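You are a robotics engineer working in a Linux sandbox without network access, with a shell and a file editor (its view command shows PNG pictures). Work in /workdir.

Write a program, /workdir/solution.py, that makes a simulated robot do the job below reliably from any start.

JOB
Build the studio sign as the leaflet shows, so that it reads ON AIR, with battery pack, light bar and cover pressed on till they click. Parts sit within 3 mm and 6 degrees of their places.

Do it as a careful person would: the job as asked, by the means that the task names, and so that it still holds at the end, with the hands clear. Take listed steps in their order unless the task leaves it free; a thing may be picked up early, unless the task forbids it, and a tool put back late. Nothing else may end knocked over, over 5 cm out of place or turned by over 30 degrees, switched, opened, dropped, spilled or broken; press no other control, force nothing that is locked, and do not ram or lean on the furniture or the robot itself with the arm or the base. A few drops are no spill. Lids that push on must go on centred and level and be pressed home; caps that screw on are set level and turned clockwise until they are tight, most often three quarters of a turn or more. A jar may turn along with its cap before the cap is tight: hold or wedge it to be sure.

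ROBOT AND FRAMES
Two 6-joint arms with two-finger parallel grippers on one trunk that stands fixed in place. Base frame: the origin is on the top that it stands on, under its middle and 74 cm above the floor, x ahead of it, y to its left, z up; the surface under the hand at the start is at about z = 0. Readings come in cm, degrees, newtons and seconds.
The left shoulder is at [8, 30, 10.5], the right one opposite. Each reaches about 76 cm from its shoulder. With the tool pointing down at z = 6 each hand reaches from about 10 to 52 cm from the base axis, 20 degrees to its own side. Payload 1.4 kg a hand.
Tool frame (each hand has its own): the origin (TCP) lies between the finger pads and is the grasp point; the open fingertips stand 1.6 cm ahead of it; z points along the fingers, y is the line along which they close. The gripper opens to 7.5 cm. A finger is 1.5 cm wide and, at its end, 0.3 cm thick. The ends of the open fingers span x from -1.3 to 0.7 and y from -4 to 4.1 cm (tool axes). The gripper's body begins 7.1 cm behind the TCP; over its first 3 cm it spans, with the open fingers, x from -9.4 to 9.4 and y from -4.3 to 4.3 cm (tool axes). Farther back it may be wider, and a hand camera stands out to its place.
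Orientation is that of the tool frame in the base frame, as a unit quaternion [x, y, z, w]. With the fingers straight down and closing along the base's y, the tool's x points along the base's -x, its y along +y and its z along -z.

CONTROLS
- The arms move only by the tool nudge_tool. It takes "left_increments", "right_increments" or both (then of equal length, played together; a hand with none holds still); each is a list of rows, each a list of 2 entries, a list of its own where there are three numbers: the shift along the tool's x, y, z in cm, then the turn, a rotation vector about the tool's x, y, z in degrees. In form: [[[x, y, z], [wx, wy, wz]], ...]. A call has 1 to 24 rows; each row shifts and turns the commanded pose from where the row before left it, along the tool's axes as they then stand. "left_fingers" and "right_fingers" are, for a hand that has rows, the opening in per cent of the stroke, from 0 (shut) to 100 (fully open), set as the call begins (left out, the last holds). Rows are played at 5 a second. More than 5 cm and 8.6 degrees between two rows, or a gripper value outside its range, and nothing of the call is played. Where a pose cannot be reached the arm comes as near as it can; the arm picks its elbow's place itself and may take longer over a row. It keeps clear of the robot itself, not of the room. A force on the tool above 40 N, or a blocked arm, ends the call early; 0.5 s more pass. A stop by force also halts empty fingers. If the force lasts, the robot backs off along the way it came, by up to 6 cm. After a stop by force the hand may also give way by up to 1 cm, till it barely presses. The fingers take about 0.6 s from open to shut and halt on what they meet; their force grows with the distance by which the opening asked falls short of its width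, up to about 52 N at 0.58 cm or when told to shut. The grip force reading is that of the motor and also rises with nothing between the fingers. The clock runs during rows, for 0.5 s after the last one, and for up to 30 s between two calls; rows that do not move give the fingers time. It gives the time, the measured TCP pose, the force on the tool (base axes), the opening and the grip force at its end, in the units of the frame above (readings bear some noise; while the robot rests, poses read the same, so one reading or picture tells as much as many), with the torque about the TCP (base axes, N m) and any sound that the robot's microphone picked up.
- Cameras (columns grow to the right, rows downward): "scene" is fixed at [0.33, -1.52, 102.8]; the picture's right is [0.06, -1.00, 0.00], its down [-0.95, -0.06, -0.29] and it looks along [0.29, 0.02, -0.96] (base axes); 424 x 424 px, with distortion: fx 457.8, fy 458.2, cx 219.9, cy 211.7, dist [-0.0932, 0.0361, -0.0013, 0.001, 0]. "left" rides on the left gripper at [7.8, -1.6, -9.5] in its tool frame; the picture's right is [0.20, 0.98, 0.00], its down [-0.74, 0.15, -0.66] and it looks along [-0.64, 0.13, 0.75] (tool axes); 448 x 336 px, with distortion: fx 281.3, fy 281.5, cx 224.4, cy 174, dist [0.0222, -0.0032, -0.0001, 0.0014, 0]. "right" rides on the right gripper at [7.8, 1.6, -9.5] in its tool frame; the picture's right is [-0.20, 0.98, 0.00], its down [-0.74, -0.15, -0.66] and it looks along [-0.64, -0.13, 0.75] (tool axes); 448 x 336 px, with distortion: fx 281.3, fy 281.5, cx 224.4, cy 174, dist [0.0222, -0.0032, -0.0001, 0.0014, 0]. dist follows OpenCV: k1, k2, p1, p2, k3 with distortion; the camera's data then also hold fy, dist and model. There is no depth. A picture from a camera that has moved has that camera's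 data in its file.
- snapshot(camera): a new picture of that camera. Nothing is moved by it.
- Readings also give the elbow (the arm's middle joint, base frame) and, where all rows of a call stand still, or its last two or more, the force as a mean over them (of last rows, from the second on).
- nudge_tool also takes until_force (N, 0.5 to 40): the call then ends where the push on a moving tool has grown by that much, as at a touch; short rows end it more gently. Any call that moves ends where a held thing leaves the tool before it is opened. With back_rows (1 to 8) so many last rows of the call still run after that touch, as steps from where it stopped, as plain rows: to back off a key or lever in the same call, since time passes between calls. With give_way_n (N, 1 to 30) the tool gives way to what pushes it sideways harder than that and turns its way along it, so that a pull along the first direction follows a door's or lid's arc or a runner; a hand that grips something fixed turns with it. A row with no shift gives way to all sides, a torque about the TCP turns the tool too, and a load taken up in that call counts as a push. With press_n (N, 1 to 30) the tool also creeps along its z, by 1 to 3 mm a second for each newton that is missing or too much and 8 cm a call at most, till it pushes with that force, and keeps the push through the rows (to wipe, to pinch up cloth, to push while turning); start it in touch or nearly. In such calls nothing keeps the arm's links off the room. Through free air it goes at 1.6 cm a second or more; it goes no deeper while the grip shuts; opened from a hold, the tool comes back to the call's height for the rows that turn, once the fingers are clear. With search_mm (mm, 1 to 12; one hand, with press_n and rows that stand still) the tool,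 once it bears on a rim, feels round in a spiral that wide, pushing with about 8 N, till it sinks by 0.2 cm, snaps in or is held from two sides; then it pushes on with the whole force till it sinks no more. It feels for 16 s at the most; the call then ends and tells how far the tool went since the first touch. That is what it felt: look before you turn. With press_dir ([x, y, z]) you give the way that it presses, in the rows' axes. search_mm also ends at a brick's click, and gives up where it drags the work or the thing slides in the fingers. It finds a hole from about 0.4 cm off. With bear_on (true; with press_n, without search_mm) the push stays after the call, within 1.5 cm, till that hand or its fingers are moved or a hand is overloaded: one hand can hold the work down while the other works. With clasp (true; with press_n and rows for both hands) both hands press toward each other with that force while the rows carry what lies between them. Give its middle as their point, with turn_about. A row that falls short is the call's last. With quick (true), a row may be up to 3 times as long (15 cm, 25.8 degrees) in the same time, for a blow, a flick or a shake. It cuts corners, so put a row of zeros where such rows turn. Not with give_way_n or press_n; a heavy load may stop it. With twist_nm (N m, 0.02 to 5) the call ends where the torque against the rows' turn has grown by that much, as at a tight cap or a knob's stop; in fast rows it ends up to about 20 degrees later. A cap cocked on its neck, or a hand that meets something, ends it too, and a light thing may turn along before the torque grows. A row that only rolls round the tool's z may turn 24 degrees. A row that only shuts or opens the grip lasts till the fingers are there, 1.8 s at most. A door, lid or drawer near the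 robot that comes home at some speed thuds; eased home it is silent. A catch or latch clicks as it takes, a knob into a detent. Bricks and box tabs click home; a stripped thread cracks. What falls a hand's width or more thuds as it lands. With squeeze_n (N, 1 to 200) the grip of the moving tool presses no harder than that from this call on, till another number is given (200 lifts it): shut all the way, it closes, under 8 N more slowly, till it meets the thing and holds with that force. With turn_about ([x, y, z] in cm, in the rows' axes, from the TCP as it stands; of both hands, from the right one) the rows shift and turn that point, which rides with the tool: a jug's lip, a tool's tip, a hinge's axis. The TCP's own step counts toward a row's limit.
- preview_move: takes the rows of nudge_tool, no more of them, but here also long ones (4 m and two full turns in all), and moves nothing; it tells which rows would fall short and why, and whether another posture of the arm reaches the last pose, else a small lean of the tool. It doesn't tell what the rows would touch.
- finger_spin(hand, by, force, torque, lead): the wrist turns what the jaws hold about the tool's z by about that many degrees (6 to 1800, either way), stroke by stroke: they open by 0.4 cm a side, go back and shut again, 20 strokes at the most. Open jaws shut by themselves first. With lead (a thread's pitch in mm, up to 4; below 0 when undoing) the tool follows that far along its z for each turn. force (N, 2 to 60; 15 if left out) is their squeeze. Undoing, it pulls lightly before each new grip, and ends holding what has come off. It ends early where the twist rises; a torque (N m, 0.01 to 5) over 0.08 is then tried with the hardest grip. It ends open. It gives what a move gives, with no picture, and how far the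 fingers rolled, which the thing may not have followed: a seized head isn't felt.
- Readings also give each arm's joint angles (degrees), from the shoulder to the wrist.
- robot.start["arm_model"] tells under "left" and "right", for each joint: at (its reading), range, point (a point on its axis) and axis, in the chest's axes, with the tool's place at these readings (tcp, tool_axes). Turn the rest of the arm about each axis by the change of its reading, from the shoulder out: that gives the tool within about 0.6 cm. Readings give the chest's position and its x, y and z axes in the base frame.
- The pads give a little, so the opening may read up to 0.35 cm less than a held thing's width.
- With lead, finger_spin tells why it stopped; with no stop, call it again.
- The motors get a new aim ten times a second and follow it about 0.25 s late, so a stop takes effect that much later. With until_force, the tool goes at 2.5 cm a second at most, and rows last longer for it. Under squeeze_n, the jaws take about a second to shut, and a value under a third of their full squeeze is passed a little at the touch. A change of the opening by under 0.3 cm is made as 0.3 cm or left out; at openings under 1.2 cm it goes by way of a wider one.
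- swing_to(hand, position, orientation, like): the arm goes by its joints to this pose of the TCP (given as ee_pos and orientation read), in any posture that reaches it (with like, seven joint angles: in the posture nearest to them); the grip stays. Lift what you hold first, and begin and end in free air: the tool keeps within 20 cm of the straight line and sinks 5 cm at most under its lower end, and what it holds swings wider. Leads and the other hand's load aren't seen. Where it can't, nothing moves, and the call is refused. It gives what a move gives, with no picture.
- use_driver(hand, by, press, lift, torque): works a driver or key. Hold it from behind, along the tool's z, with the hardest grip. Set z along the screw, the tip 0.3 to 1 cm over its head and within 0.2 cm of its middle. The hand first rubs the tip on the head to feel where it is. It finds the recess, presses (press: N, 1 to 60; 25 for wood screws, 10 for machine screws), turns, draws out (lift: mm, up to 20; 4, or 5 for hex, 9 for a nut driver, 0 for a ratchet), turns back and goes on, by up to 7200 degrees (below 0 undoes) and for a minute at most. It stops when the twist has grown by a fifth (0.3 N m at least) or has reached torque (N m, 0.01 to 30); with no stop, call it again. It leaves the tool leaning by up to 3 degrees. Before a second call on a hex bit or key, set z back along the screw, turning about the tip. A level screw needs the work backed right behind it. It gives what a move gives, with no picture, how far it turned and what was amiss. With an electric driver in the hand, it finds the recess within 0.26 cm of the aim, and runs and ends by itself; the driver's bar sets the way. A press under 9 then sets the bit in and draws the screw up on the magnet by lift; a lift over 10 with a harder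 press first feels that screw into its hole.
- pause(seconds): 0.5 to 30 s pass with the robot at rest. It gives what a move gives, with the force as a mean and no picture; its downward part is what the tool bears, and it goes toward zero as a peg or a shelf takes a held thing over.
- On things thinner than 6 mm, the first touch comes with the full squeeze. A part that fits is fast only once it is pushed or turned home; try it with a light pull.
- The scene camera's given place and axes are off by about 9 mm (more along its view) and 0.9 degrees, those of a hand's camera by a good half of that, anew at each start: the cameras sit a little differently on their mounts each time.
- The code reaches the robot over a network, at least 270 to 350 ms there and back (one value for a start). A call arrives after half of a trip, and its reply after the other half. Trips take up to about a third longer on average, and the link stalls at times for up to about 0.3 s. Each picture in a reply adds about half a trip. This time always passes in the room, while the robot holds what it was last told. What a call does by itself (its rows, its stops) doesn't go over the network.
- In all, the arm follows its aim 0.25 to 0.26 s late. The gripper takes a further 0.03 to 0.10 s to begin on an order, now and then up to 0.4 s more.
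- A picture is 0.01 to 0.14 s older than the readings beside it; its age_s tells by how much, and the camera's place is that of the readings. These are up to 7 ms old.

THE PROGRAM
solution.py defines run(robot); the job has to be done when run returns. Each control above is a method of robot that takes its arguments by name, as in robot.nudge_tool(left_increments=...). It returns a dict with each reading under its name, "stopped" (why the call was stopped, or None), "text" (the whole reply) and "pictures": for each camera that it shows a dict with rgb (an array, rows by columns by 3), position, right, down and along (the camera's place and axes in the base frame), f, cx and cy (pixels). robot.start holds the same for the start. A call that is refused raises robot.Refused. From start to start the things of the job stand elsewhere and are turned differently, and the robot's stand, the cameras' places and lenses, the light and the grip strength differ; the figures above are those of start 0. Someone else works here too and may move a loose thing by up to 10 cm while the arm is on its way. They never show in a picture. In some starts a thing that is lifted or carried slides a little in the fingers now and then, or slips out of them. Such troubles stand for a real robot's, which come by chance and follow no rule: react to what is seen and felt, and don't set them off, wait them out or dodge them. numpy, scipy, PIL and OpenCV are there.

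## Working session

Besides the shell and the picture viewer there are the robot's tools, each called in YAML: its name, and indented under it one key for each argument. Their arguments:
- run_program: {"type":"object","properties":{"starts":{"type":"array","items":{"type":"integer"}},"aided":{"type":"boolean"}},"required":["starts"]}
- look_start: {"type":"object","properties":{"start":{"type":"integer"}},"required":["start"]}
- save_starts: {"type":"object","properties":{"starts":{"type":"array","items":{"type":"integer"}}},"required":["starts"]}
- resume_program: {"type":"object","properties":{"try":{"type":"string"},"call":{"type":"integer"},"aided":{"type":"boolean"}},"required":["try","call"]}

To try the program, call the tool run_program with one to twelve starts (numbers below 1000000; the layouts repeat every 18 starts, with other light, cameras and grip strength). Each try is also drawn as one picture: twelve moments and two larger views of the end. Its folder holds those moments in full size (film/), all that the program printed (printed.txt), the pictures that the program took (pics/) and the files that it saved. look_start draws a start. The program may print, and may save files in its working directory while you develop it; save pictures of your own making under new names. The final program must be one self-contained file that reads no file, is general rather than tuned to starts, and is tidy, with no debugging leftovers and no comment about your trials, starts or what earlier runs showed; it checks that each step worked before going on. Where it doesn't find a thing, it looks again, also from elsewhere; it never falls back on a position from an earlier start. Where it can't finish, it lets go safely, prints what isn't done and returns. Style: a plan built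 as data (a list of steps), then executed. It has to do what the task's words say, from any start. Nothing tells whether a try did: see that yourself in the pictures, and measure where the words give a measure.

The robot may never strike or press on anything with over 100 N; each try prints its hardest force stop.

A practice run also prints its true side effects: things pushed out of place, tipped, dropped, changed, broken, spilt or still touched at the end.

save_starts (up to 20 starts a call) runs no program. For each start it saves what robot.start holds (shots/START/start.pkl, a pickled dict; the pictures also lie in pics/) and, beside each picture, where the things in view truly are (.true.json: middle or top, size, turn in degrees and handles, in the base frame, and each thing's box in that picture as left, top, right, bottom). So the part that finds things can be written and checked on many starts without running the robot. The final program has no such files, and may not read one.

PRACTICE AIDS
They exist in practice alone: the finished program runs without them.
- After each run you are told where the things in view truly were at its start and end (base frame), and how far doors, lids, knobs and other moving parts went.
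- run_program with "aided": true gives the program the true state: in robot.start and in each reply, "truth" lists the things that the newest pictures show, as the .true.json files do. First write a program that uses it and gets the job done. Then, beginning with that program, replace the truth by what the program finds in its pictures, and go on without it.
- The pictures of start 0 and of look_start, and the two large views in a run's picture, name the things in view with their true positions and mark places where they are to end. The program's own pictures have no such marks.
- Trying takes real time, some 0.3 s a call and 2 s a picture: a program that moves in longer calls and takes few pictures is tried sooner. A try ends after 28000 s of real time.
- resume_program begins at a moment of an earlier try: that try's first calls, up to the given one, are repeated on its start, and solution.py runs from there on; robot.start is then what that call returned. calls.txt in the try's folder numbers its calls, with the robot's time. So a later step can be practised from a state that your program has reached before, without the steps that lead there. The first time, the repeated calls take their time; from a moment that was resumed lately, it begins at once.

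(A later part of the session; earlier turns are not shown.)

```bash
cd /workdir; grep -A170 "== fit light bar" runs/042_start316/log.txt | cut -c1-220 | head -175
```

```text
v022 == fit light bar call 78 t 215.4 cpu 49
v023  pick left hand over 13.1 2.2 [0. 1. 0.] 191.3
v024    sight 0.61 | bar up[ 0.03 -1.    0.03] m12.2 e0.69 c1.00 s0.38 [ 0.38  0.03 -0.22 -1.57  0.4   0.46] truth[-0.19 -0.35  0.04] y69 t90
v025    sight 0.63 | bar up[ 0.02 -1.    0.02] m13.9 e0.75 c0.96 s0.42 [ 0.05 -0.04 -0.09  0.83  0.32  0.51] truth[-0.24 -0.31  0.13] y69 t90
v025   closed 2.2 2.05 [ 0.04  0.7  -0.01 -0.82 -2.65  1.01]
v025  move left hand over 11.0 [0. 1. 0.] 244.3
v026   hold 0.85 fit 0.70 [-0.33  0.02  0.22 -0.01  0.56  0.27] truth[-0.59  0.55 -0.16] y-32 t46
v026   glow 0
v027   hand-over 0.77 fit 0.80 [ 0.68 -0.09  0.14 -0.29 -0.83  1.42] truth[-1.36  0.66 -0.29] y-32 t46
v028   hand-over 0.79 fit 0.72 [-0.03  0.01 -0.04 -0.09  0.28  0.11] truth[-1.33  0.65 -0.25] y-32 t46
v028   closed 1.4 1.29 [-0.04  0.05  0.01  0.16 -0.28  0.39]
v028  move right seat 5.5 [ 0.26  0.   -0.97] 271.0
v028   seat at call 105
v029   hold 0.88 fit 0.87 [-0.14 -0.03 -0.15 -0.21 -0.07 -0.33] truth[0.   1.53 0.08] y-90 t1
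v029   glow 1.0
v030   hold 0.91 fit 0.88 [ 0.03  0.01 -0.05  0.04  0.21  0.04] truth[ 0.02  1.55 -0.15] y-90 t5
v030   glow 1.0
v030      hover [-0.5   0.14  0.41 -0.44  0.14  1.96]
v030      touch [-0.54  0.14  0.21 -0.48  0.15  1.81]
v030      rub 0 [-0.54  0.14  0.15 -0.48  0.12  1.76] w 0.40 F 2.4 [0. 0. 0. 0. 0. 0.]
v030      rub 0 [-0.46  0.17  0.05 -0.4  -0.05  1.5 ] w 0.44 F 2.8 [0.1  0.04 0.   0.1  0.   0.  ]
v030      rub 0 [-0.27 -0.2  -0.15 -0.21  0.25  1.35] w 0.49 F 3.4 [ 0.15 -0.01  0.    0.15  0.    0.  ]
v030      rub 0 [-0.18 -0.07 -0.17 -0.12 -0.45  1.38] w 0.70 F 3.8 [0.11 0.2  0.   0.11 0.   0.  ]
v030      rub 0 [-0.25 -0.21 -0.26 -0.18  0.45  1.27] w 0.80 F 3.8 [0.03 0.11 0.   0.03 0.   0.  ]
v030      rub 0 [-0.03  0.18 -0.29  0.05 -0.63  1.18] w 0.93 F 3.8 [-0.02  0.24  0.   -0.02  0.    0.  ]
v030      rub 0 [-0.16  0.05 -0.37 -0.1   0.73  1.1 ] w 1.21 F 3.8 [-0.18 -0.03  0.   -0.18  0.    0.  ]
v030      rub 0 [-0.04  0.14 -0.35  0.04 -0.89  1.09] w 1.30 F 3.8 [-0.28  0.17  0.   -0.28  0.    0.  ]
v030      rub 0 [-0.27 -0.53 -0.47 -0.18  0.67  0.98] w 1.30 F 3.8 [-0.43  0.14  0.   -0.43  0.    0.  ]
v030      hover [-0.19 -0.42 -0.58 -0.12 -0.02  0.97]
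v030      touch [-0.07 -0.38 -0.3  -0.05 -0.1   0.54]
v030      rub 1 [-0.04 -0.4  -0.3  -0.03 -0.12  0.45] w 0.40 F 2.2 [0. 0. 0. 0. 0. 0.]
v030      rub 1 [-0.02 -0.38 -0.27 -0.01 -0.13  0.34] w 0.47 F 2.2 [ 0.    0.   -0.14  0.   -0.07 -0.17]
v030      rub 1 [-0.01 -0.35 -0.24 -0.   -0.2   0.27] w 0.78 F 2.2 [ 0.    0.   -0.3   0.   -0.38 -0.27]
v030      rub 1 [ 0.06 -0.35 -0.28  0.08  0.05  0.35] w 0.67 F 2.2 [ 0.    0.   -0.48  0.   -0.5  -0.32]
v030      rub 1 [ 0.16 -0.42 -0.24  0.19 -1.3   0.3 ] w 0.49 F 2.2 [ 0.    0.   -0.63  0.   -0.31 -0.43]
v030      rub 1 [ 0.22 -0.47 -0.41  0.23 -0.7   0.33] w 0.80 F 2.2 [ 0.    0.   -0.81  0.   -0.   -0.5 ]
v030      rub 1 [ 0.21 -0.42 -0.36  0.23 -0.92  0.17] w 0.85 F 2.2 [ 0.    0.   -0.88  0.   -0.05 -0.58]
v030      rub 1 [ 0.3  -0.47 -0.41  0.32 -0.01  0.3 ] w 0.87 F 2.2 [ 0.    0.   -0.97  0.   -0.04 -0.58]
v030      rub 1 [ 0.34 -0.49 -0.27  0.36 -1.18  0.33] w 0.84 F 2.2 [ 0.    0.   -1.    0.   -0.01 -0.65]
v030   entered False 339.5 truth[0.91 1.9  1.  ] y-89 t1
v032   hold 0.89 0.79 fit 0.66 [-0.    0.01  0.07  0.34 -1.94  0.17] truth[-0.    1.6  -0.01] y-88 t2
v032   glow 1.0
v034   hold 0.92 0.77 fit 0.70 [-0.01 -0.    0.03 -0.1   0.04  0.11] truth[ 0.07  1.62 -0.1 ] y-90 t4
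v034   glow 1.0
v034      hover [-0.45  0.12  0.49 -0.39  0.14  2.03]
v034      touch [-0.61  0.11  0.06 -0.54  0.15  1.68]
v034      rub 0 [-0.59  0.12  0.04 -0.52  0.15  1.64] w 0.40 F 2.4 [0. 0. 0. 0. 0. 0.]
v034      rub 0 [-0.42  0.17  0.02 -0.36 -0.03  1.47] w 0.44 F 2.9 [0.12 0.04 0.   0.12 0.   0.  ]
v034      rub 0 [-0.22 -0.28 -0.05 -0.16  0.32  1.41] w 0.45 F 3.4 [0.15 0.03 0.   0.15 0.   0.  ]
v034      rub 0 [-0.08 -0.18 -0.01 -0.02 -0.52  1.49] w 0.72 F 3.8 [0.09 0.29 0.   0.09 0.   0.  ]
v034      rub 0 [-0.18 -0.26 -0.05 -0.13  0.28  1.31] w 0.79 F 3.8 [-0.05  0.22  0.   -0.05  0.    0.  ]
v034      rub 0 [-0.01  0.12 -0.05  0.05 -0.72  1.23] w 0.95 F 3.8 [-0.13  0.39  0.   -0.13  0.    0.  ]
v034      rub 0 [-0.12 -0.39 -0.09 -0.08  0.39  1.03] w 1.01 F 3.8 [-0.3   0.34  0.   -0.3   0.    0.  ]
v034      rub 0 [-0.14  0.23 -0.1  -0.07 -0.91  1.12] w 1.17 F 3.8 [-0.41  0.5   0.   -0.41  0.    0.  ]
v034      rub 0 [-0.27 -0.69 -0.12 -0.21  0.33  1.08] w 1.13 F 3.8 [-0.5   0.54  0.   -0.5   0.    0.  ]
v034   entered False 382.3 truth[0.32 1.5  1.3 ] y-93 t2
v036   hold 0.88 0.79 fit 0.65 [-0.02 -0.    0.04 -0.02 -1.49 -0.24] truth[ 0.17  1.63 -0.02] y-93 t3
v036   glow 1.0
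v038   hold 0.90 0.77 fit 0.70 [-0.02 -0.01  0.05 -0.08  0.14  0.12] truth[-0.    1.63 -0.05] y-90 t5
v038   glow 1.0
v038      hover [-0.43  0.08  0.59 -0.36  0.01  2.16]
v038      touch [-0.43 -0.17  0.16 -0.38 -0.11  1.56]
v038      rub 0 [-0.42 -0.11  0.01 -0.37 -0.05  1.46] w 0.40 F 2.5 [0. 0. 0. 0. 0. 0.]
v038      rub 0 [-0.11  0.17 -0.04 -0.06 -0.31  1.25] w 0.44 F 3.0 [0.04 0.04 0.   0.04 0.   0.  ]
v038      rub 0 [-0.21 -0.66 -0.05 -0.16 -0.19  1.34] w 0.26 F 3.6 [-0.09  0.22  0.   -0.09  0.    0.  ]
v038      rub 0 [-0.23  0.21 -0.08 -0.17 -0.39  1.34] w 0.33 F 3.8 [-0.15  0.29  0.   -0.15  0.    0.  ]
v038      rub 0 [-0.24  0.08 -0.08 -0.2   0.23  1.19] w 0.57 F 3.8 [-0.21  0.05  0.   -0.21  0.    0.  ]
v038      rub 0 [-0.25  0.23 -0.07 -0.19 -0.57  1.22] w 0.68 F 3.8 [-0.27  0.16  0.   -0.27  0.    0.  ]
v038      rub 0 [-0.5  -0.74 -0.11 -0.43 -0.12  1.41] w 0.56 F 3.8 [-0.32  0.28  0.   -0.32  0.    0.  ]
v038      rub 0 [-0.06  0.17 -0.1  -0.01 -0.74  0.94] w 0.75 F 3.8 [-0.25  0.47  0.   -0.25  0.    0.  ]
v038      rub 0 [-0.33 -0.69 -0.11 -0.27 -0.09  1.2 ] w 0.70 F 3.8 [-0.39  0.52  0.   -0.39  0.    0.  ]
v038   entered False 412.1 truth[0.52 1.5  1.5 ] y-92 t3
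v038 fit light bar: the light bar did not go into its place
v038 == fit light bar call 174 t 413.6 cpu 58
v038  move right set down 22.2 [ 0.26  0.   -0.97] 413.6
v039   hold 0.77 fit 0.73 [-0.02  0.01  0.05  0.09 -1.07 -0.08] truth[-0.74  1.39  0.06] y-60 t1
v039   glow 1.0
v039   down [-0.11  0.02  0.    0.11  0.06 -0.04]
v039  pick right seat 8.4 1.4 [-0.26  0.   -0.97] 433.9
v040    sight 0.95 | bar up[-0.    0.01  1.  ] m10.9 e0.58 c1.00 s0.45 [-0.03  0.05 -0.01 -0.37  0.51  0.06] truth[-0.87  1.45  0.01] y-60 t0
v041    sight 0.94 | bar up[-0.01  0.01  1.  ] m10.6 e0.60 c1.00 s0.40 [-0.01  0.04  0.01 -0.19 -0.18  0.09] truth[-0.86  1.41 -0.  ] y-60 t0
v041   closed 1.4 1.29 [ 0.08 -0.01  0.09 -0.09 -0.12 -0.01]
v041  move right seat 5.7 [-0.26  0.   -0.97] 455.1
v041   seat at call 191
v042   hold 0.89 fit 0.78 [-0.1  -0.02  0.25  0.11 -2.92 -0.27] truth[ 0.02 -1.64 -0.06] y91 t3
v042   glow 1.0
v043   hold 0.90 fit 0.82 [ 0.01 -0.   -0.02  0.15  0.04 -0.  ] truth[ 0.01 -1.57  0.22] y89 t5
v043   glow 1.0
v043      hover [-0.38 -0.04  0.55 -0.33  0.03  2.03]
v043      touch [-0.28  0.06  0.08 -0.23  0.08  1.53]
v043      rub 0 [-0.42  0.09 -0.51 -0.35  0.04  1.14] w 0.40 F 2.5 [0. 0. 0. 0. 0. 0.]
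v043      rub 0 [-0.72  0.23 -1.17 -0.59 -0.12  1.11] w 0.41 F 3.0 [0.04 0.01 0.   0.04 0.   0.  ]
v043      hover [-0.02  0.13 -0.99  0.05  0.1   0.65]
v043      touch [ 0.39  0.12 -0.81  0.4   0.08 -0.18]
v043      rub 1 [ 0.41  0.14 -0.83  0.42  0.1  -0.27] w 0.40 F 2.2 [0. 0. 0. 0. 0. 0.]
v043      rub 1 [ 0.46 -0.01 -0.85  0.46  0.17 -0.58] w 0.55 F 2.2 [0.   0.   0.   0.   0.15 0.  ]
v043   entered True 483.2 truth[ 0.02 -1.2   0.5 ] y90 t3
v043    press 15 False [-6.85  0.42  2.38] [0.3, 0.9, 18.7]
v043    press 21 False [-6.89  0.41  2.31] [-1.5, -2.6, 22.3]
v043    press 26 False [-7.09  0.24  1.89] [-1.2, -0.9, 25.7]
v044   hold 0.89 fit 0.80 [ 0.04  0.01 -0.13 -0.37  1.82 -0.11] truth[ 0.01 -1.57  0.11] y90 t3
v044   glow 1.0
v044    height 0.84 apart 0.99 truth[ 0.02 -1.1   0.5 ] y90 t3
v046   hold 0.90 0.74 fit 0.68 [ 0.02 -0.   -0.02  0.11  0.32  0.02] truth[-0.02 -1.61  0.08] y90 t3
v046   glow 1.0
v048   hold 0.91 0.76 fit 0.67 [-0.01  0.    0.01  0.01  0.06  0.04] truth[-0.01 -1.6   0.16] y90 t4
v048   glow 1.0
v048      hover [-0.45 -0.05  0.53 -0.4  -0.07  2.02]
v048      touch [-0.35  0.07  0.09 -0.3  -0.    1.49]
v048      rub 0 [-0.55  0.09 -0.48 -0.48  0.02  1.19] w 0.40 F 2.3 [0. 0. 0. 0. 0. 0.]
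v048      rub 0 [-0.62  0.28 -1.01 -0.49 -0.17  1.2 ] w 0.39 F 2.8 [ 0.1  -0.01  0.    0.1   0.    0.  ]
v048      hover [-0.06  0.2  -0.88  0.01  0.12  0.75]
v048      touch [ 0.41  0.17 -0.68  0.42  0.13 -0.09]
v048      rub 1 [ 0.45  0.19 -0.67  0.46  0.12 -0.17] w 0.40 F 2.2 [0. 0. 0. 0. 0. 0.]
v048      rub 1 [ 0.5   0.13 -0.8   0.5   0.23 -0.49] w 0.55 F 2.2 [0.   0.   0.   0.   0.15 0.  ]
v048      rub 1 [ 0.51  0.29 -0.71  0.52 -0.04 -0.77] w 0.54 F 2.2 [0.   0.   0.   0.   0.16 0.  ]
v048   entered True 518.3 truth[ 0.02 -1.1   0.6 ] y90 t3
v048    press 15 False [-6.9   0.49  2.29] [-0.3, -1.0, 16.1]
v048    press 21 False [-6.96  0.43  2.2 ] [-0.7, -1.0, 23.8]
v048    press 26 False [-7.13  0.3   1.92] [0.3, 0.1, 27.9]
v050   hold 0.86 0.71 fit 0.66 [ 0.06  0.03 -0.23  0.21  3.29  0.42] truth[ 0.01 -1.6   0.1 ] y90 t3
v050   glow 1.0
v050    height 0.90 apart 1.07 truth[ 0.02 -1.1   0.5 ] y90 t3
v052   hold 0.90 0.75 fit 0.64 [-0.   -0.02  0.01  0.18  0.02 -0.08] truth[-0.   -1.59  0.05] y90 t3
v052   glow 1.0
v054   hold 0.91 0.77 fit 0.65 [-0.    0.01  0.   -0.1   0.11 -0.02] truth[ 0.04 -1.58  0.18] y90 t4
v054   glow 1.0
v054      hover [-0.43  0.08  0.43 -0.37  0.06  2.  ]
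v054      touch [-0.28 -0.04  0.13 -0.23 -0.06  1.58]
v054      rub 0 [-0.55  0.06 -0.39 -0.48  0.06  1.31] w 0.40 F 2.2 [0. 0. 0. 0. 0. 0.]
v054      rub 0 [-0.58  0.22 -0.86 -0.46 -0.2   1.31] w 0.42 F 2.6 [0.1  0.02 0.   0.1  0.   0.  ]
v054      hover [ 0.03  0.11 -0.8   0.1   0.11  0.76]
v054      touch [ 0.42  0.1  -0.65  0.43  0.13 -0.05]
v054      rub 1 [ 0.48  0.13 -0.69  0.48  0.16 -0.23] w 0.40 F 2.2 [0. 0. 0. 0. 0. 0.]
v054      rub 1 [ 0.54  0.03 -0.85  0.54  0.27 -0.58] w 0.50 F 2.2 [0.  0.  0.  0.  0.1 0. ]
v054   entered True 549.1 truth[ 0.02 -1.1   0.5 ] y90 t3
v054    press 15 False [-6.92  0.48  2.37] [-1.0, -2.0, 17.2]
v054    press 21 False [-6.96  0.44  2.32] [-0.6, -1.5, 22.8]
v054    press 26 False [-7.15  0.27  1.95] [0.8, 0.4, 27.8]
v056   hold 0.87 0.73 fit 0.68 [ 0.03 -0.01 -0.14 -0.45  2.11 -0.24] truth[ 0.01 -1.63  0.1 ] y90 t3
v056   glow 1.0
v056    height 0.90 apart 1.07 truth[ 0.02 -1.1   0.5 ] y90 t3
v056 fit light bar: the light bar did not go into its place
v056 == fit light bar call 258 t 559.3 cpu 68
v056  move right set down 23.8 [-0.26  0.   -0.97] 559.3
v057   hold 0.67 fit 0.68 [-0.16 -0.04  0.21  0.12 -1.08 -0.3 ] truth[-1.28 -1.08  0.17] y40 t0
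v057   glow 1.0
v057   down [-0.02  0.    0.06 -0.04  0.04  0.08]
v057  pick left seat 10.2 1.4 [ 0.5   0.   -0.87] 495.7
v058    sight 0.98 | bar up[ 0.01 -0.03 -1.  ] m13.9 e0.73 c0.55 s0.97 [ -0.08  -0.17   0.19 136.96 114.29  -1.04] truth[-1.22 -0.83 -0.19] y40 t0
v058 fit light bar: the light bar is not as it was
v058 == fit light bar call 270 t None cpu 70
v060    inspect right 0.77 [-24.    5.5   1.1] | bar up[0.01 0.15 0.99] m19.4 e0.74 c1.00 s1.00 | bar up[0. 0. 1.] m14.4 e0.65 c1.00 s1.00 f0.52
v060   found light bar credit 1.00 truth[-0.08  0.14  0.02] y40 t0
v060  pick left seat 10.4 1.4 [ 0.5   0.   -0.87] 603.6
v061    sight 0.98 | bar up[0.01 0.07 1.  ] m25.0 e0.85 c0.89 s1.00 [-0.17 -0.31  0.25  3.72  3.12 -1.06] truth[ 0.09  0.45 -0.37] y40 t0
v062    sight 1.00 | bar up[ 0.01 -0.04 -1.  ] m20.0 e0.87 c0.83 s0.94 [   0.03    0.14   -0.06 -137.75 -113.83    2.27] truth[ 0.06  0.31 -0.31] y40 t0
v062 fit light bar: the light bar is not as it was
v062 == fit light bar call 284 t None cpu 74
v064    inspect left 0.74 [-25.39   4.05   1.47] | bar up[0.02 0.06 1.  ] m29.2 e0.87 c1.00 s1.00 | bar up[-0.   -1.    0.06] m10.8 e0.74 c0.06 s1.00 f0.90
v064   found light bar credit 1.00 truth[0.03 0.18 0.05] y40 t0
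v064  pick left seat 10.2 1.4 [ 0.5   0.   -0.87] 643.8
v065    sight 1.00 | bar up[ 0.01 -0.04 -1.  ] m20.7 e0.89 c0.85 s0.95 [   0.09   -0.06    0.09 -138.27 -113.74    2.83] truth[-0.06  0.24 -0.2 ] y40 t0
v065 fit light bar: the light bar is not as it was
v065 == fit light bar call 291 t None cpu 76
v067    inspect left 0.74 [-25.33   4.32   1.21] | bar up[0.02 0.07 1.  ] m23.6 e0.78 c1.00 s0.89 | bar up[-0.02  0.99  0.15] m7.5 e0.71 c-0.09 s0.92 f0.81
v068    inspect right 0.81 [-25.37   4.33   1.13] | bar up[ 0.01 -0.06  1.  ] m24.2 e0.75 c1.00 s1.00 | bar up[-0.03  1.    0.02] m6.5 e0.59 c0.11 s1.00 f0.94
v068   found light bar credit 1.00 truth[ 0.07 -0.02  0.2 ] y40 t0
v068  pick left seat 10.2 1.4 [ 0.5   0.   -0.87] 667.6
v069    sight 1.00 | bar up[ 0.    0.06 -1.  ] m14.3 e0.69 c0.83 s0.95 [  0.13  -0.08   0.28 137.97 115.11  -1.6 ] truth[-0.06  0.07 -0.35] y40 t0
v069 fit light bar: the light bar is not as it was
v069 == fit light bar call 305 t None cpu 80
v071    inspect right 0.88 [-25.37   4.52   1.17] | bar up[0.01 0.15 0.99] m20.3 e0.75 c1.00 s1.00 | bar up[ 0.02  0.97 -0.24] m7.1 e0.66 c0.10 s1.00 f0.52
v071   found light bar credit 1.00 truth[-0.07  0.09  0.03] y40 t0
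v071  pick left seat 10.4 1.4 [ 0.5   0.   -0.87] 704.6
```

```bash
cd /workdir; cat dev/sv.py; python3 dev/sv.py 042_start316 1.3 3 58 61 62 29 31 32
```

```text
exec(open("/workdir/dev/common.py").read())
PARTS={p.name:p for p in [battery_pack(),light_bar(),*map(letter,"ONRIA"),red_panel(),sign_cover()]}
V=views(sys.argv[1]);sc=float(sys.argv[2]);cols=int(sys.argv[3]);ims=[]
for i in sys.argv[4:]:
    v=V[int(i)];it=[(SITE,np.eye(4))]+[(PARTS[n].shape,T) for n,T in {**getattr(v,'parts',{}),**getattr(v,'held',{})}.items()]
    im=overlay(v,it,sc);cv2.putText(im,f"{i} {getattr(v,'side','')} c{getattr(v,'call',0)} {v.fit:.2f}",(4,18),0,.6,(0,255,255),2);ims.append(im)
mont(ims,cols,'/workdir/v/m.png')
```

View /workdir/v/m.png

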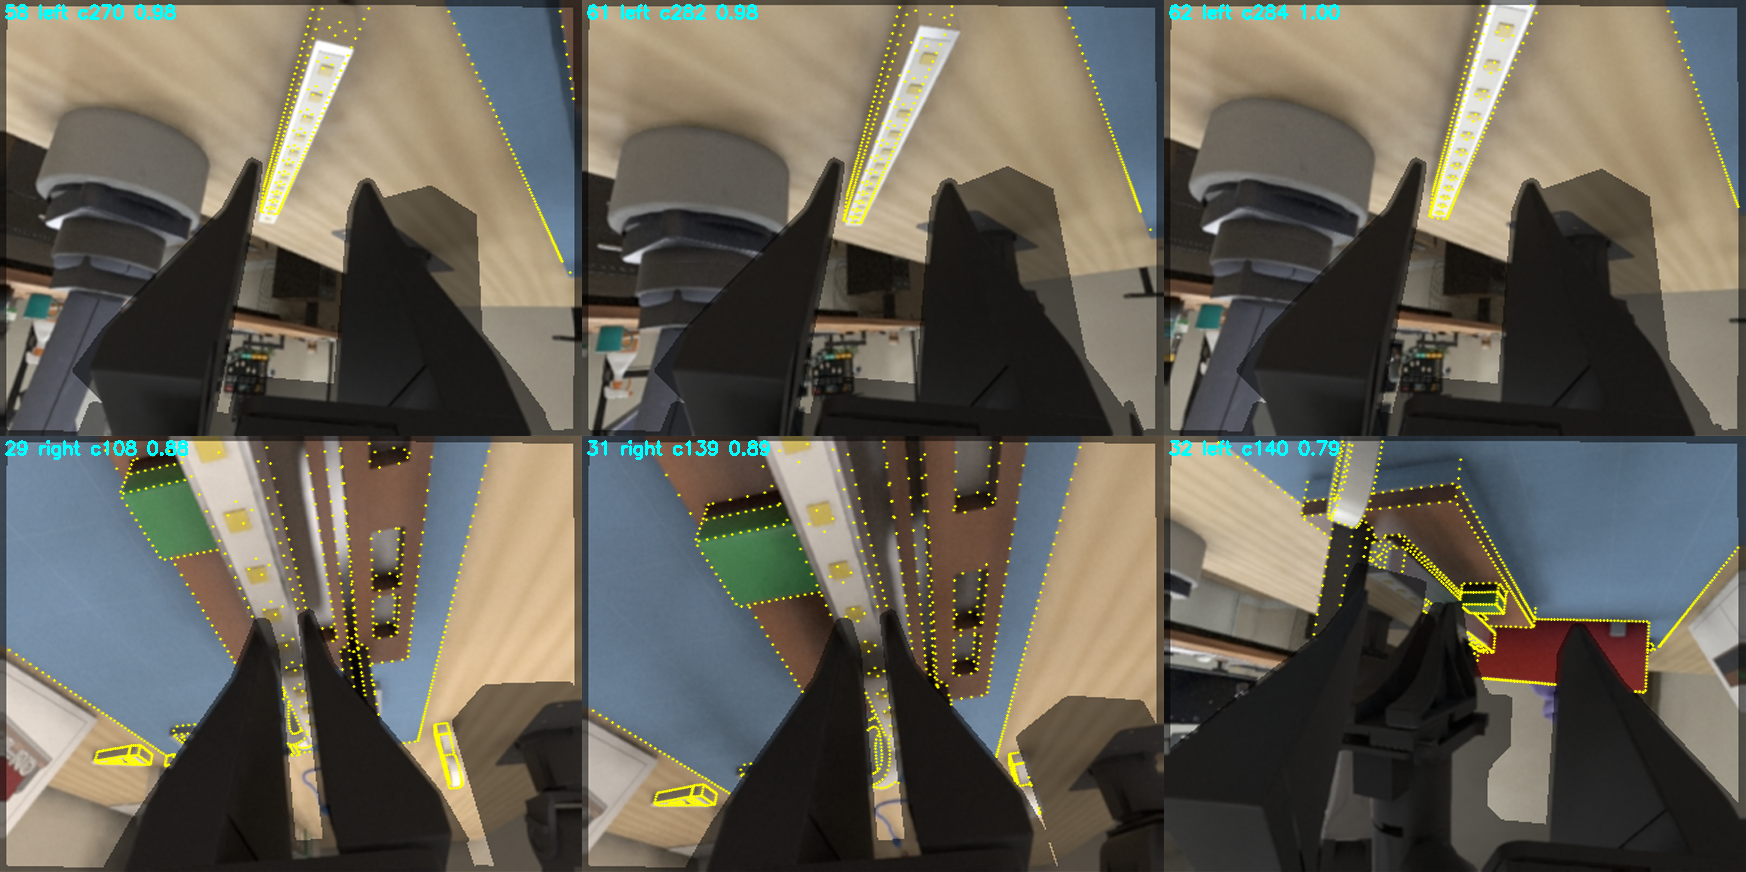

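```bash
cd /workdir; grep -A140 "== fit light bar" runs/042_start310/log.txt | grep -v -E " rub | hover | touch " | cut -c1-200 | head -75; echo; grep -A140 "== fit light bar" runs/042_start319/log.txt | grep -v -E " rub | hover | touch " | cut -c1-200 | head -70
```

```text
v021 == fit light bar call 77 t 191.4 cpu 46
v022  pick right hand over 13.1 2.2 [0. 1. 0.] 191.4
v023    sight 0.88 | bar up[-0.01 -1.    0.05] m18.3 e0.88 c0.94 s0.60 [ 0.24  0.02 -0.02  0.33  0.3   0.  ] truth[-0.09  0.08 -0.11] y108 t90
v023   closed 2.2 2.06 [ 0.03 -0.03  0.03  0.18  0.03  0.01]
v023  move right hand over 11.8 [0. 1. 0.] 206.7
v024   hold 0.77 fit 0.68 [-0.33 -0.    0.4   0.02 -1.15 -0.82] truth[-0.19 -0.34  0.47] y-178 t48
v024   glow 0
v025   hand-over 0.72 fit 0.65 [ 0.36 -0.23  0.13 -0.43  4.28 -1.34] truth[-0.65 -0.12  0.21] y-178 t48
v026   hand-over 0.75 fit 0.64 [ 0.02 -0.05 -0.27 -0.6   0.65 -0.16] truth[-0.67 -0.07  0.48] y-178 t48
v026   closed 1.4 1.27 [ 0.08  0.01  0.03 -0.21 -0.61  0.55]
v026  move left seat 5.5 [ 0.5   0.   -0.87] 231.9
v026   seat at call 99
v027   hold 0.87 fit 0.77 [-0.23 -0.    0.44 -0.05 -3.03 -0.14] truth[-0.04  1.35 -0.11] y90 t3
v027   glow 0
v028   narrow 0.00 wide 0.00
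v028   hold 0.90 fit 0.00 [0. 0. 0. 0. 0. 0.] truth[-0.05  1.33 -0.1 ] y90 t5
v028   entered True 284.4 truth[0.11 1.9  0.5 ] y90 t3
v028    press 15 False [-6.88  0.7   2.56] [-0.6, -0.9, 18.2]
v028    press 21 False [-7.14  0.92  2.2 ] [-0.4, 0.8, 23.2]
v028    press 26 False [-7.31  1.01  1.67] [1.9, -3.3, 27.6]
v029   narrow 0.00 wide 0.00
v029   hold 0.89 fit 0.00 [0. 0. 0. 0. 0. 0.] truth[-0.09  1.36 -0.24] y90 t3
v029    height 0.92 apart 1.13 truth[0.02 1.9  0.5 ] y90 t3
v031   hold 0.89 0.62 fit 0.70 [ 0.09 -0.    0.37  0.    4.38  0.67] truth[-0.04  1.56  0.21] y90 t3
v031   glow 0
v033   hold 0.88 0.63 fit 0.66 [ 0.03  0.03  0.01 -0.19  0.3  -0.39] truth[ 0.    1.56 -0.01] y90 t5
v033   glow 0
v033   entered True 336.7 truth[0.02 2.   0.5 ] y90 t3
v033    press 15 False [-6.9   0.62  2.42] [0.6, -0.4, 18.3]
v033    press 21 False [-7.2   0.89  1.77] [-1.4, -1.2, 22.4]
v033    press 26 False [-7.37  0.95  1.48] [-1.3, -1.1, 29.0]
v035   hold 0.87 0.64 fit 0.55 [ 0.25 -0.03  0.19  0.26  5.15  0.05] truth[-0.04  1.6   0.12] y90 t3
v035   glow 0
v035    height 1.05 apart 1.14 truth[0.02 2.   0.5 ] y90 t3
v037   hold 0.88 0.63 fit 0.61 [ 0.    0.02  0.   -0.19  0.11 -0.13] truth[-0.05  1.59  0.15] y91 t3
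v037   glow 0
v039   hold 0.88 0.63 fit 0.65 [ 0.03  0.    0.02 -0.05  0.06  0.11] truth[ 0.    1.61 -0.03] y89 t5
v039   glow 0
v039   entered True 386.4 truth[0.02 2.1  0.5 ] y90 t3
v039    press 15 False [-7.04  0.6   2.41] [-1.1, 2.4, 17.6]
v039    press 21 False [-7.33  0.92  1.61] [-0.6, 0.7, 22.1]
v039     ! 189 stopped in row 4 (left hand): the arm was blocked; the commanded pose is now the measured one []
v039    press 26 False [-6.91  0.46  2.57] [0.8, 0.3, 1.7]
v041   hold 0.87 0.65 fit 0.57 [ 0.39 -0.03  0.21  0.14  4.4  -0.  ] truth[-0.04  1.58  0.22] y90 t3
v041   glow 0
v041    height 0.84 apart 1.03 truth[0.02 2.1  0.5 ] y90 t3
v041 fit light bar: the light bar did not go into its place
v041 == fit light bar call 193 t 396.8 cpu 57
v041  move left hand over 18.6 [ 0.5   0.   -0.87] 396.8
v042   hold 0.91 fit 0.71 [-0.37  0.05  0.25  0.06 -0.41  0.72] truth[-1.71  1.22 -0.15] y141 t32
v042   glow 0
v043   hand-over 0.72 fit 0.66 [-0.38 -0.03  0.22  0.92 -0.93  0.04] truth[-1.43  1.24 -0.38] y142 t32
v044   hand-over 0.72 fit 0.55 [-0.03  0.07 -0.06  0.33 -0.1  -0.15] truth[-1.4   1.17 -0.33] y142 t32
v044   closed 1.4 1.3 [ 0.01 -0.13 -0.07  0.17  0.02  0.05]
v044  move right seat 8.8 [-0.26  0.   -0.97] 421.7
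v044   seat at call 207
v045   hold 0.80 fit 0.61 [-0.23  0.04  0.15 -0.05  0.14 -0.2 ] truth[0.01 1.67 0.05] y90 t1
v045   glow 0.9466666666666668
v046   hold 0.82 fit 0.61 [ 0.13 -0.03  0.06  0.03  0.37  0.06] truth[-0.02  1.68  0.18] y90 t5
v046   glow 0
v046   entered True 448.8 truth[0.02 1.3  0.5 ] y90 t3
v046    press 15 False [-6.87 -0.42  2.3 ] [1.7, 0.0, 19.0]
v046    press 21 False [-7.28 -0.64  1.86] [0.7, 1.7, 22.8]
v046    press 26 False [-7.35 -0.74  1.68] [1.7, 3.2, 28.2]
v047   narrow 0.36 wide 0.00
v047   hold 0.84 fit 0.36 [ 0. -0.  0.  0.  0.  0.] truth[-0.    1.81  0.42] y90 t3
v047    height 0.17 apart 0.56 truth[0.02 1.3  0.5 ] y90 t3
v048   confirm left 0.89 | bar up[ 0.01 -0.01  1.  ] m11.0 e0.78 c1.00 s0.89 [ -0.01  -0.     0.67  -0.48  -1.13 179.47] apart 0.81 truth[0.02 1.3  0.5 ] y90 t3
v049    inspect left 0.85 [-6.73 -0.02  3.97] | bar up[ 0.06 -0.02  1.  ] m18.8 e0.87 c1.00 s0.98 | bar up[ 0.01 -0.    1.  ] m5.1 e0.44 c1.00 s1.00 f0.80
v049   found light bar credit 1.00 truth[ 0.13  0.01 -0.08] y90 t3
v049 fit light bar: the light bar is not in its place
v049 == fit light bar call 235 t None cpu 64
v051    inspect left 0.83 [-6.83  1.29  3.88] | bar up[ 0.06 -0.02  1.  ] m17.1 e0.95 c1.00 s0.91 | bar up[-0.01 -0.    1.  ] m8.7 e0.68 c1.00 s0.93 f0.99
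v051   found light bar credit 1.00 truth[-0.02  0.01 -0.06] y90 t3
v051  pick left seat 8.2 1.4 [-0.5   0.   -0.87] 491.1

v022 == fit light bar call 83 t 208.1 cpu 44
v023  pick right hand over 14.3 2.2 [-0.5  -0.87  0.  ] 208.1
v024    sight 0.79 | bar up[0.01 1.   0.02] m14.2 e0.84 c1.00 s0.42 [ 0.16  0.03 -0.08 -0.17 -0.21  0.32] truth[ 0.04 -0.01 -0.08] y-90 t90
v024 fit light bar: something is in the way of the right hand
v024 == fit light bar call 91 t 226.1 cpu 45
v025   gone | bar up[0.01 1.   0.02] m-9.6 e0.00 c-0.88 s0.71 truth[-2.26 -5.51 -0.08] y-90 t90
v026    inspect right 0.97 [10.06  3.51  1.38] | bar up[0.01 1.   0.07] m25.7 e0.75 c1.00 s1.00 | bar up[0. 1. 0.] m11.9 e0.45 c1.00 s1.00 f0.75
v026   found light bar credit 1.00 truth[ 0.08  0.13 -0.04] y-90 t90
v026  pick right hand over 17.2 2.2 [-0.26 -0.97  0.  ] 232.8
v027    sight 0.83 | bar up[0.01 1.   0.06] m16.1 e0.90 c1.00 s0.52 [ 0.03 -0.05 -0.3   0.01 -0.86  0.36] truth[0.05 0.19 0.25] y-90 t90
v028    sight 0.85 | bar up[0.01 1.   0.04] m16.6 e0.97 c1.00 s0.49 [-0.04 -0.13 -0.24 -0.06 -0.73  0.18] truth[0.09 0.32 0.48] y-90 t90
v028   closed 2.2 2.06 [ 0.06  0.43 -0.15 -2.5  -3.44  0.85]
v028  move right hand over 13.5 [-0.26 -0.97  0.  ] 255.2
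v029   hold 0.85 fit 0.88 [-0.11 -0.05  0.09 -0.   -0.19 -0.41] truth[ 0.18 -0.41  0.36] y146 t63
v029   glow 0
v030   hand-over 0.95 fit 0.59 [-0.84 -1.09 -0.54  1.02 -0.65 -0.87] truth[1.02 0.7  0.77] y146 t63
v031   hand-over 0.85 fit 0.56 [ 0.03 -0.07 -0.16 -0.21  0.2  -0.2 ] truth[0.89 0.77 0.93] y146 t63
v031   closed 1.4 1.33 [ 0.24 -0.39  0.04  1.93  1.   -0.74]
v031  move left seat 6.1 [-0.26  0.   -0.97] 290.0
v031   seat at call 123
v032   hold 0.85 fit 0.82 [-0.63 -0.   -1.28 -0.38 -1.47 -0.16] truth[-0.04  0.02 -0.08] y90 t1
v032   glow 1.0
v032 fit light bar: the light bar sits too deep in the left hand
v032 == fit light bar call 128 t None cpu 51
v032  move left hand over 10.6 [-0.26  0.   -0.97] 311.1
v033   hold 0.66 fit 0.75 [-0.18  0.02  0.21  0.76 -0.71  0.44] truth[-0.08  0.09  0.27] y-165 t54
v033   glow 1.0
v034   hand-over 0.77 fit 0.80 [ 0.01  0.29  0.   -0.33  0.94 -0.22] truth[-0.19 -0.19  0.17] y-165 t54
v035   hand-over 0.78 fit 0.74 [-0.02 -0.03  0.06 -0.05  0.37  0.22] truth[-0.17 -0.17  0.11] y-165 t54
v035   closed 2.2 2.1 [ 0.1  -0.05  0.15 -0.1   0.3  -1.92]
v035  move right hand over 11.7 [-0.26 -0.97  0.  ] 343.4
v036   hold 0.79 fit 0.80 [ 0.17 -0.03  0.12  0.08 -0.97  0.45] truth[ 0.   -0.15  0.21] y-165 t55
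v036   glow 0
v037   hand-over 0.65 fit 0.63 [ 0.51 -1.05 -0.82 -0.67  1.45 -0.25] truth[-0.53  0.79  1.02] y-165 t55
v038   hand-over 0.64 fit 0.62 [ 0.25  0.28  0.05  0.78  0.17 -0.19] truth[-0.78  0.51  0.97] y-165 t55
v039   hand-over 0.64 fit 0.66 [-0.    0.08  0.08  0.88  0.06 -0.27] truth[-0.78  0.43  0.9 ] y-165 t55
v039   closed 1.4 1.33 [ 0.01 -0.02 -0.01  0.3  -0.42 -0.16]
v039  move left seat 5.8 [-0.26  0.   -0.97] 374.7
v039   seat at call 159
v040   hold 0.85 fit 0.86 [-0.85 -0.01 -0.56  0.   -0.45 -0.09] truth[ 0.02  1.58 -0.01] y91 t1
v040   glow 1.0
v040 fit light bar: the light bar sits too deep in the left hand
v040 == fit light bar call 164 t None cpu 57
v040  move left set down 14.8 [-0.26  0.   -0.97] 395.4
v041   hold 0.67 fit 0.62 [-0.06  0.02  0.1  -0.1  -0.54  0.2 ] truth[-0.66  1.37 -0.02] y119 t0
v041   glow 1.0
v041   down [-0.08 -0.14  0.51 -0.36  0.22 -0.06]
v041  pick left seat 8.2 1.4 [-0.26  0.   -0.97] 414.3
v042    sight 0.69 | bar up[-0.03 -0.01  1.  ] m10.5 e0.73 c1.00 s0.38 [-0.73  1.1   0.08 -1.14 -1.2   0.25] truth[0.03 0.2  0.22] y120 t3
v043    sight 0.72 | bar up[-0.02 -0.02  1.  ] m11.5 e0.74 c1.00 s0.42 [-0.14  0.12  0.21  0.42 -0.21  0.05] truth[0.17 0.08 0.01] y120 t3
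v043   closed 1.4 1.29 [ 0.03 -0.02  0.06  0.05  0.16  0.13]
v043  move left seat 5.8 [-0.26  0.   -0.97] 429.7
v043   seat at call 180
v044   hold 0.84 fit 0.88 [-0.09 -0.02 -0.15  0.07 -0.13 -0.12] truth[-0.01 -0.14 -0.1 ] y90 t1
v044   glow 1.0
v045   hold 0.86 fit 0.88 [ 0.   -0.   -0.01 -0.1   0.07  0.21] truth[ 0.02 -0.06 -0.19] y90 t4
v045   glow 1.0
v045   entered True 460.3 truth[ 0.02 -0.1   0.1 ] y90 t0
v045    press 15 False [-6.86 -0.02  2.45] [1.1, -1.3, 19.1]
v045    press 21 False [-6.93  0.14  2.19] [1.1, -0.7, 23.3]
v045    press 26 False [-7.    0.23  1.97] [1.9, -1.2, 29.1]
v046   hold 0.84 fit 0.83 [-0.01  0.02  0.    0.11  0.09  0.23] truth[ 0.03 -0.07 -0.12] y90 t0
v046   glow 1.0
v046    height 0.25 apart 0.28 truth[0.02 0.   0.1 ] y90 t0
v047   confirm left 0.75 | bar up[0.01 0.   1.  ] m12.5 e0.76 c1.00 s1.00 [   0.01   -0.01    0.27   -0.35    1.02 -179.55] apart 0.40 truth[0.02 0.   0.1 ] y90 t0
v048   poke right [ 0.  0. -1.] truth[0.02 0.   0.1 ] y90 t0
v048    press 20 False [-6.9   0.16  4.55] [0.8, 0.9, 20.8]
v048     ! 219  ['heard: snap']
v048    press 27 True [-7.04  0.04  4.19] [-1.9, -1.4, 28.1]
v048 == fit letter O call 221 t 513.7 cpu 64
```

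```bash
cd /workdir; grep -A30 "== fit letter N" runs/042_start317/log.txt | cut -c1-220 | head -40; ls runs/042_start317/film runs/042_start314 runs/042_start314/pics
```

```text
v043 == fit letter N call 181 t None cpu 73
v044  pick left seat 4.6 1.15 [ 0.5   0.   -0.87] 355.5
v045    sight 0.00 | N up[-0.    0.01  1.  ] m16.3 e0.85 c0.98 s1.00 [-0.12  0.17  0.06  0.67  0.29  0.14] truth[ 0.07 -0.18 -0.01] y9 t0
v046    sight 0.00 | N up[-0.01  0.01  1.  ] m17.5 e0.72 c0.97 s1.00 [ 0.    0.01  0.02 -0.19  0.12 -0.3 ] truth[ 0.07 -0.19 -0.04] y9 t0
v046   closed 1.15 1.02 [-0.12 -0.03  0.04 -2.06 -1.73  1.45]
v046  move left seat 2.3 [ 0.5   0.   -0.87] 462.1
v046   seat at call 193
v046     ! 195 stopped in row 16 (left hand): the held thing left the tool; the commanded pose is now the measured one ['heard: thud']
v046 fit letter N: the letter N slipped out of the left hand
v046 == fit letter N call 195 t 471.5 cpu 74
v050    inspect right 0.00 [18.04 26.66 21.83] | N up[0. 0. 1.] m0.0 e0.00 c0.00 s0.00 | N up[0. 0. 1.] m0.0 e0.00 c0.00 s0.00 f0.28
v051    inspect left 0.75 [18.04 26.66 21.83] | R up[-0.  0.  1.] m0.4 e0.42 c0.07 s0.04 | N up[ 1. -0. -0.] m0.4 e0.41 c0.07 s0.04 f0.44
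v052    inspect left 0.77 [18.04 26.66 21.83] | N up[0. 0. 1.] m0.0 e0.00 c0.00 s0.00 | N up[0. 0. 1.] m0.0 e0.00 c0.00 s0.00 f0.15
v053    inspect right 0.00 [18.04 26.66 21.83] | N up[0. 0. 1.] m0.0 e0.00 c0.00 s0.00 | N up[0. 0. 1.] m0.0 e0.00 c0.00 s0.00 f0.01
v083 fit letter N: the letter N is nowhere to be seen
v083 == fit letter N call 271 t None cpu 102
v087    inspect left 0.79 [18.04 26.66 21.83] | I up[0.02 0.02 1.  ] m-1.8 e0.40 c-0.47 s0.32 | A up[ 0. -0.  1.] m-2.7 e0.30 c-0.77 s0.97 f0.03
v117 fit letter N: the letter N is nowhere to be seen
v117 == fit letter N call 332 t None cpu 116
v121    inspect left 0.79 [18.04 26.66 21.83] | N up[0. 0. 1.] m0.0 e0.00 c0.00 s0.00 | N up[0. 0. 1.] m0.0 e0.00 c0.00 s0.00 f0.13
v122    inspect left 0.77 [18.04 26.66 21.83] | R up[ 0.04 -0.02  1.  ] m-2.3 e0.35 c-0.43 s0.83 | I up[ 0.01  0.11 -0.99] m-2.7 e0.38 c-0.78 s1.00 f0.04
v152 fit letter N: the letter N is nowhere to be seen
v152 == fit letter N call 396 t None cpu 136
v156    inspect right 0.00 [18.04 26.66 21.83] | N up[0. 0. 1.] m0.0 e0.00 c0.00 s0.00 | N up[0. 0. 1.] m0.0 e0.00 c0.00 s0.00 f0.18
v157    inspect left 0.76 [18.04 26.66 21.83] | R up[ 1.  0. -0.] m0.4 e0.42 c0.00 s0.03 | R up[-1.   -0.   -0.04] m0.4 e0.23 c0.13 s0.02 f0.07
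v158    inspect left 0.80 [18.04 26.66 21.83] | N up[0. 0. 1.] m0.0 e0.00 c0.00 s0.00 | N up[0. 0. 1.] m0.0 e0.00 c0.00 s0.00 f0.14
v159    inspect left 0.94 [18.04 26.66 21.83] | A up[ 0.96 -0.04 -0.28] m-1.2 e0.59 c-0.20 s0.49 | A up[ 0.96 -0.   -0.26] m-2.7 e0.21 c-0.88 s0.38 f0.06
v189 fit letter N: the letter N is nowhere to be seen
v189 == fit letter N call 466 t None cpu 162
v193    inspect right 0.00 [18.04 26.66 21.83] | N up[0. 0. 1.] m0.0 e0.00 c0.00 s0.00 | N up[0. 0. 1.] m0.0 e0.00 c0.00 s0.00 f0.34
v194    inspect right 0.00 [18.04 26.66 21.83] | N up[0. 0. 1.] m0.0 e0.00 c0.00 s0.00 | N up[0. 0. 1.] m0.0 e0.00 c0.00 s0.00 f0.00
v195    inspect right 0.68 [18.04 26.66 21.83] | A up[ 0.97  0.   -0.26] m-3.1 e0.24 c-0.50 s0.69 | I up[ 0.98 -0.01 -0.18] m-3.4 e0.25 c-0.36 s0.67 f0.34
v225 fit letter N: the letter N is nowhere to be seen
v225 == fit letter N call 534 t None cpu 185
v229    inspect left 0.79 [18.04 26.66 21.83] | N up[0. 0. 1.] m0.0 e0.00 c0.00 s0.00 | N up[0. 0. 1.] m0.0 e0.00 c0.00 s0.00 f0.13
v230    inspect left 0.00 [18.04 26.66 21.83] | N up[-0. -0. -1.] m0.6 e0.63 c0.07 s0.05 | N up[ 0.  0. -1.] m0.6 e0.63 c0.07 s0.06 f0.52
v231    inspect left 0.76 [18.04 26.66 21.83] | R up[ 1.  0. -0.] m0.0 e0.11 c0.00 s0.05 | R up[-1.    0.   -0.04] m0.0 e0.06 c0.00 s0.01 f0.18
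v232    inspect right 0.00 [18.04 26.66 21.83] | N up[0. 0. 1.] m0.0 e0.00 c0.00 s0.00 | N up[0. 0. 1.] m0.0 e0.00 c0.00 s0.00 f0.01
v262 fit letter N: the letter N is nowhere to be seen
v262 == fit letter N call 610 t None cpu 210
runs/042_start314:
calls.txt
film
film.png
log.txt
moves.txt
pics
printed.txt
solution.py

runs/042_start314/pics:
000_left.json
000_left.png
000_right.json
000_right.png
000_scene.json
000_scene.png
004_left.json
004_left.png
006_left.json
006_left.png
008_left.json
008_left.png
013_right.json
013_right.png
015_right.json
015_right.png
017_right.json
017_right.png
019_scene.json
019_scene.png
023_scene.json
023_scene.png
025_scene.json
025_scene.png
026_scene.json
026_scene.png
027_scene.json
027_scene.png

runs/042_start317/film:
00_0s.png
01_1629s.png
02_1783s.png
03_1988s.png
04_2135s.png
05_2175s.png
06_2233s.png
07_2249s.png
08_2347s.png
09_2394s.png
10_2419s.png
11_2450s.png
```

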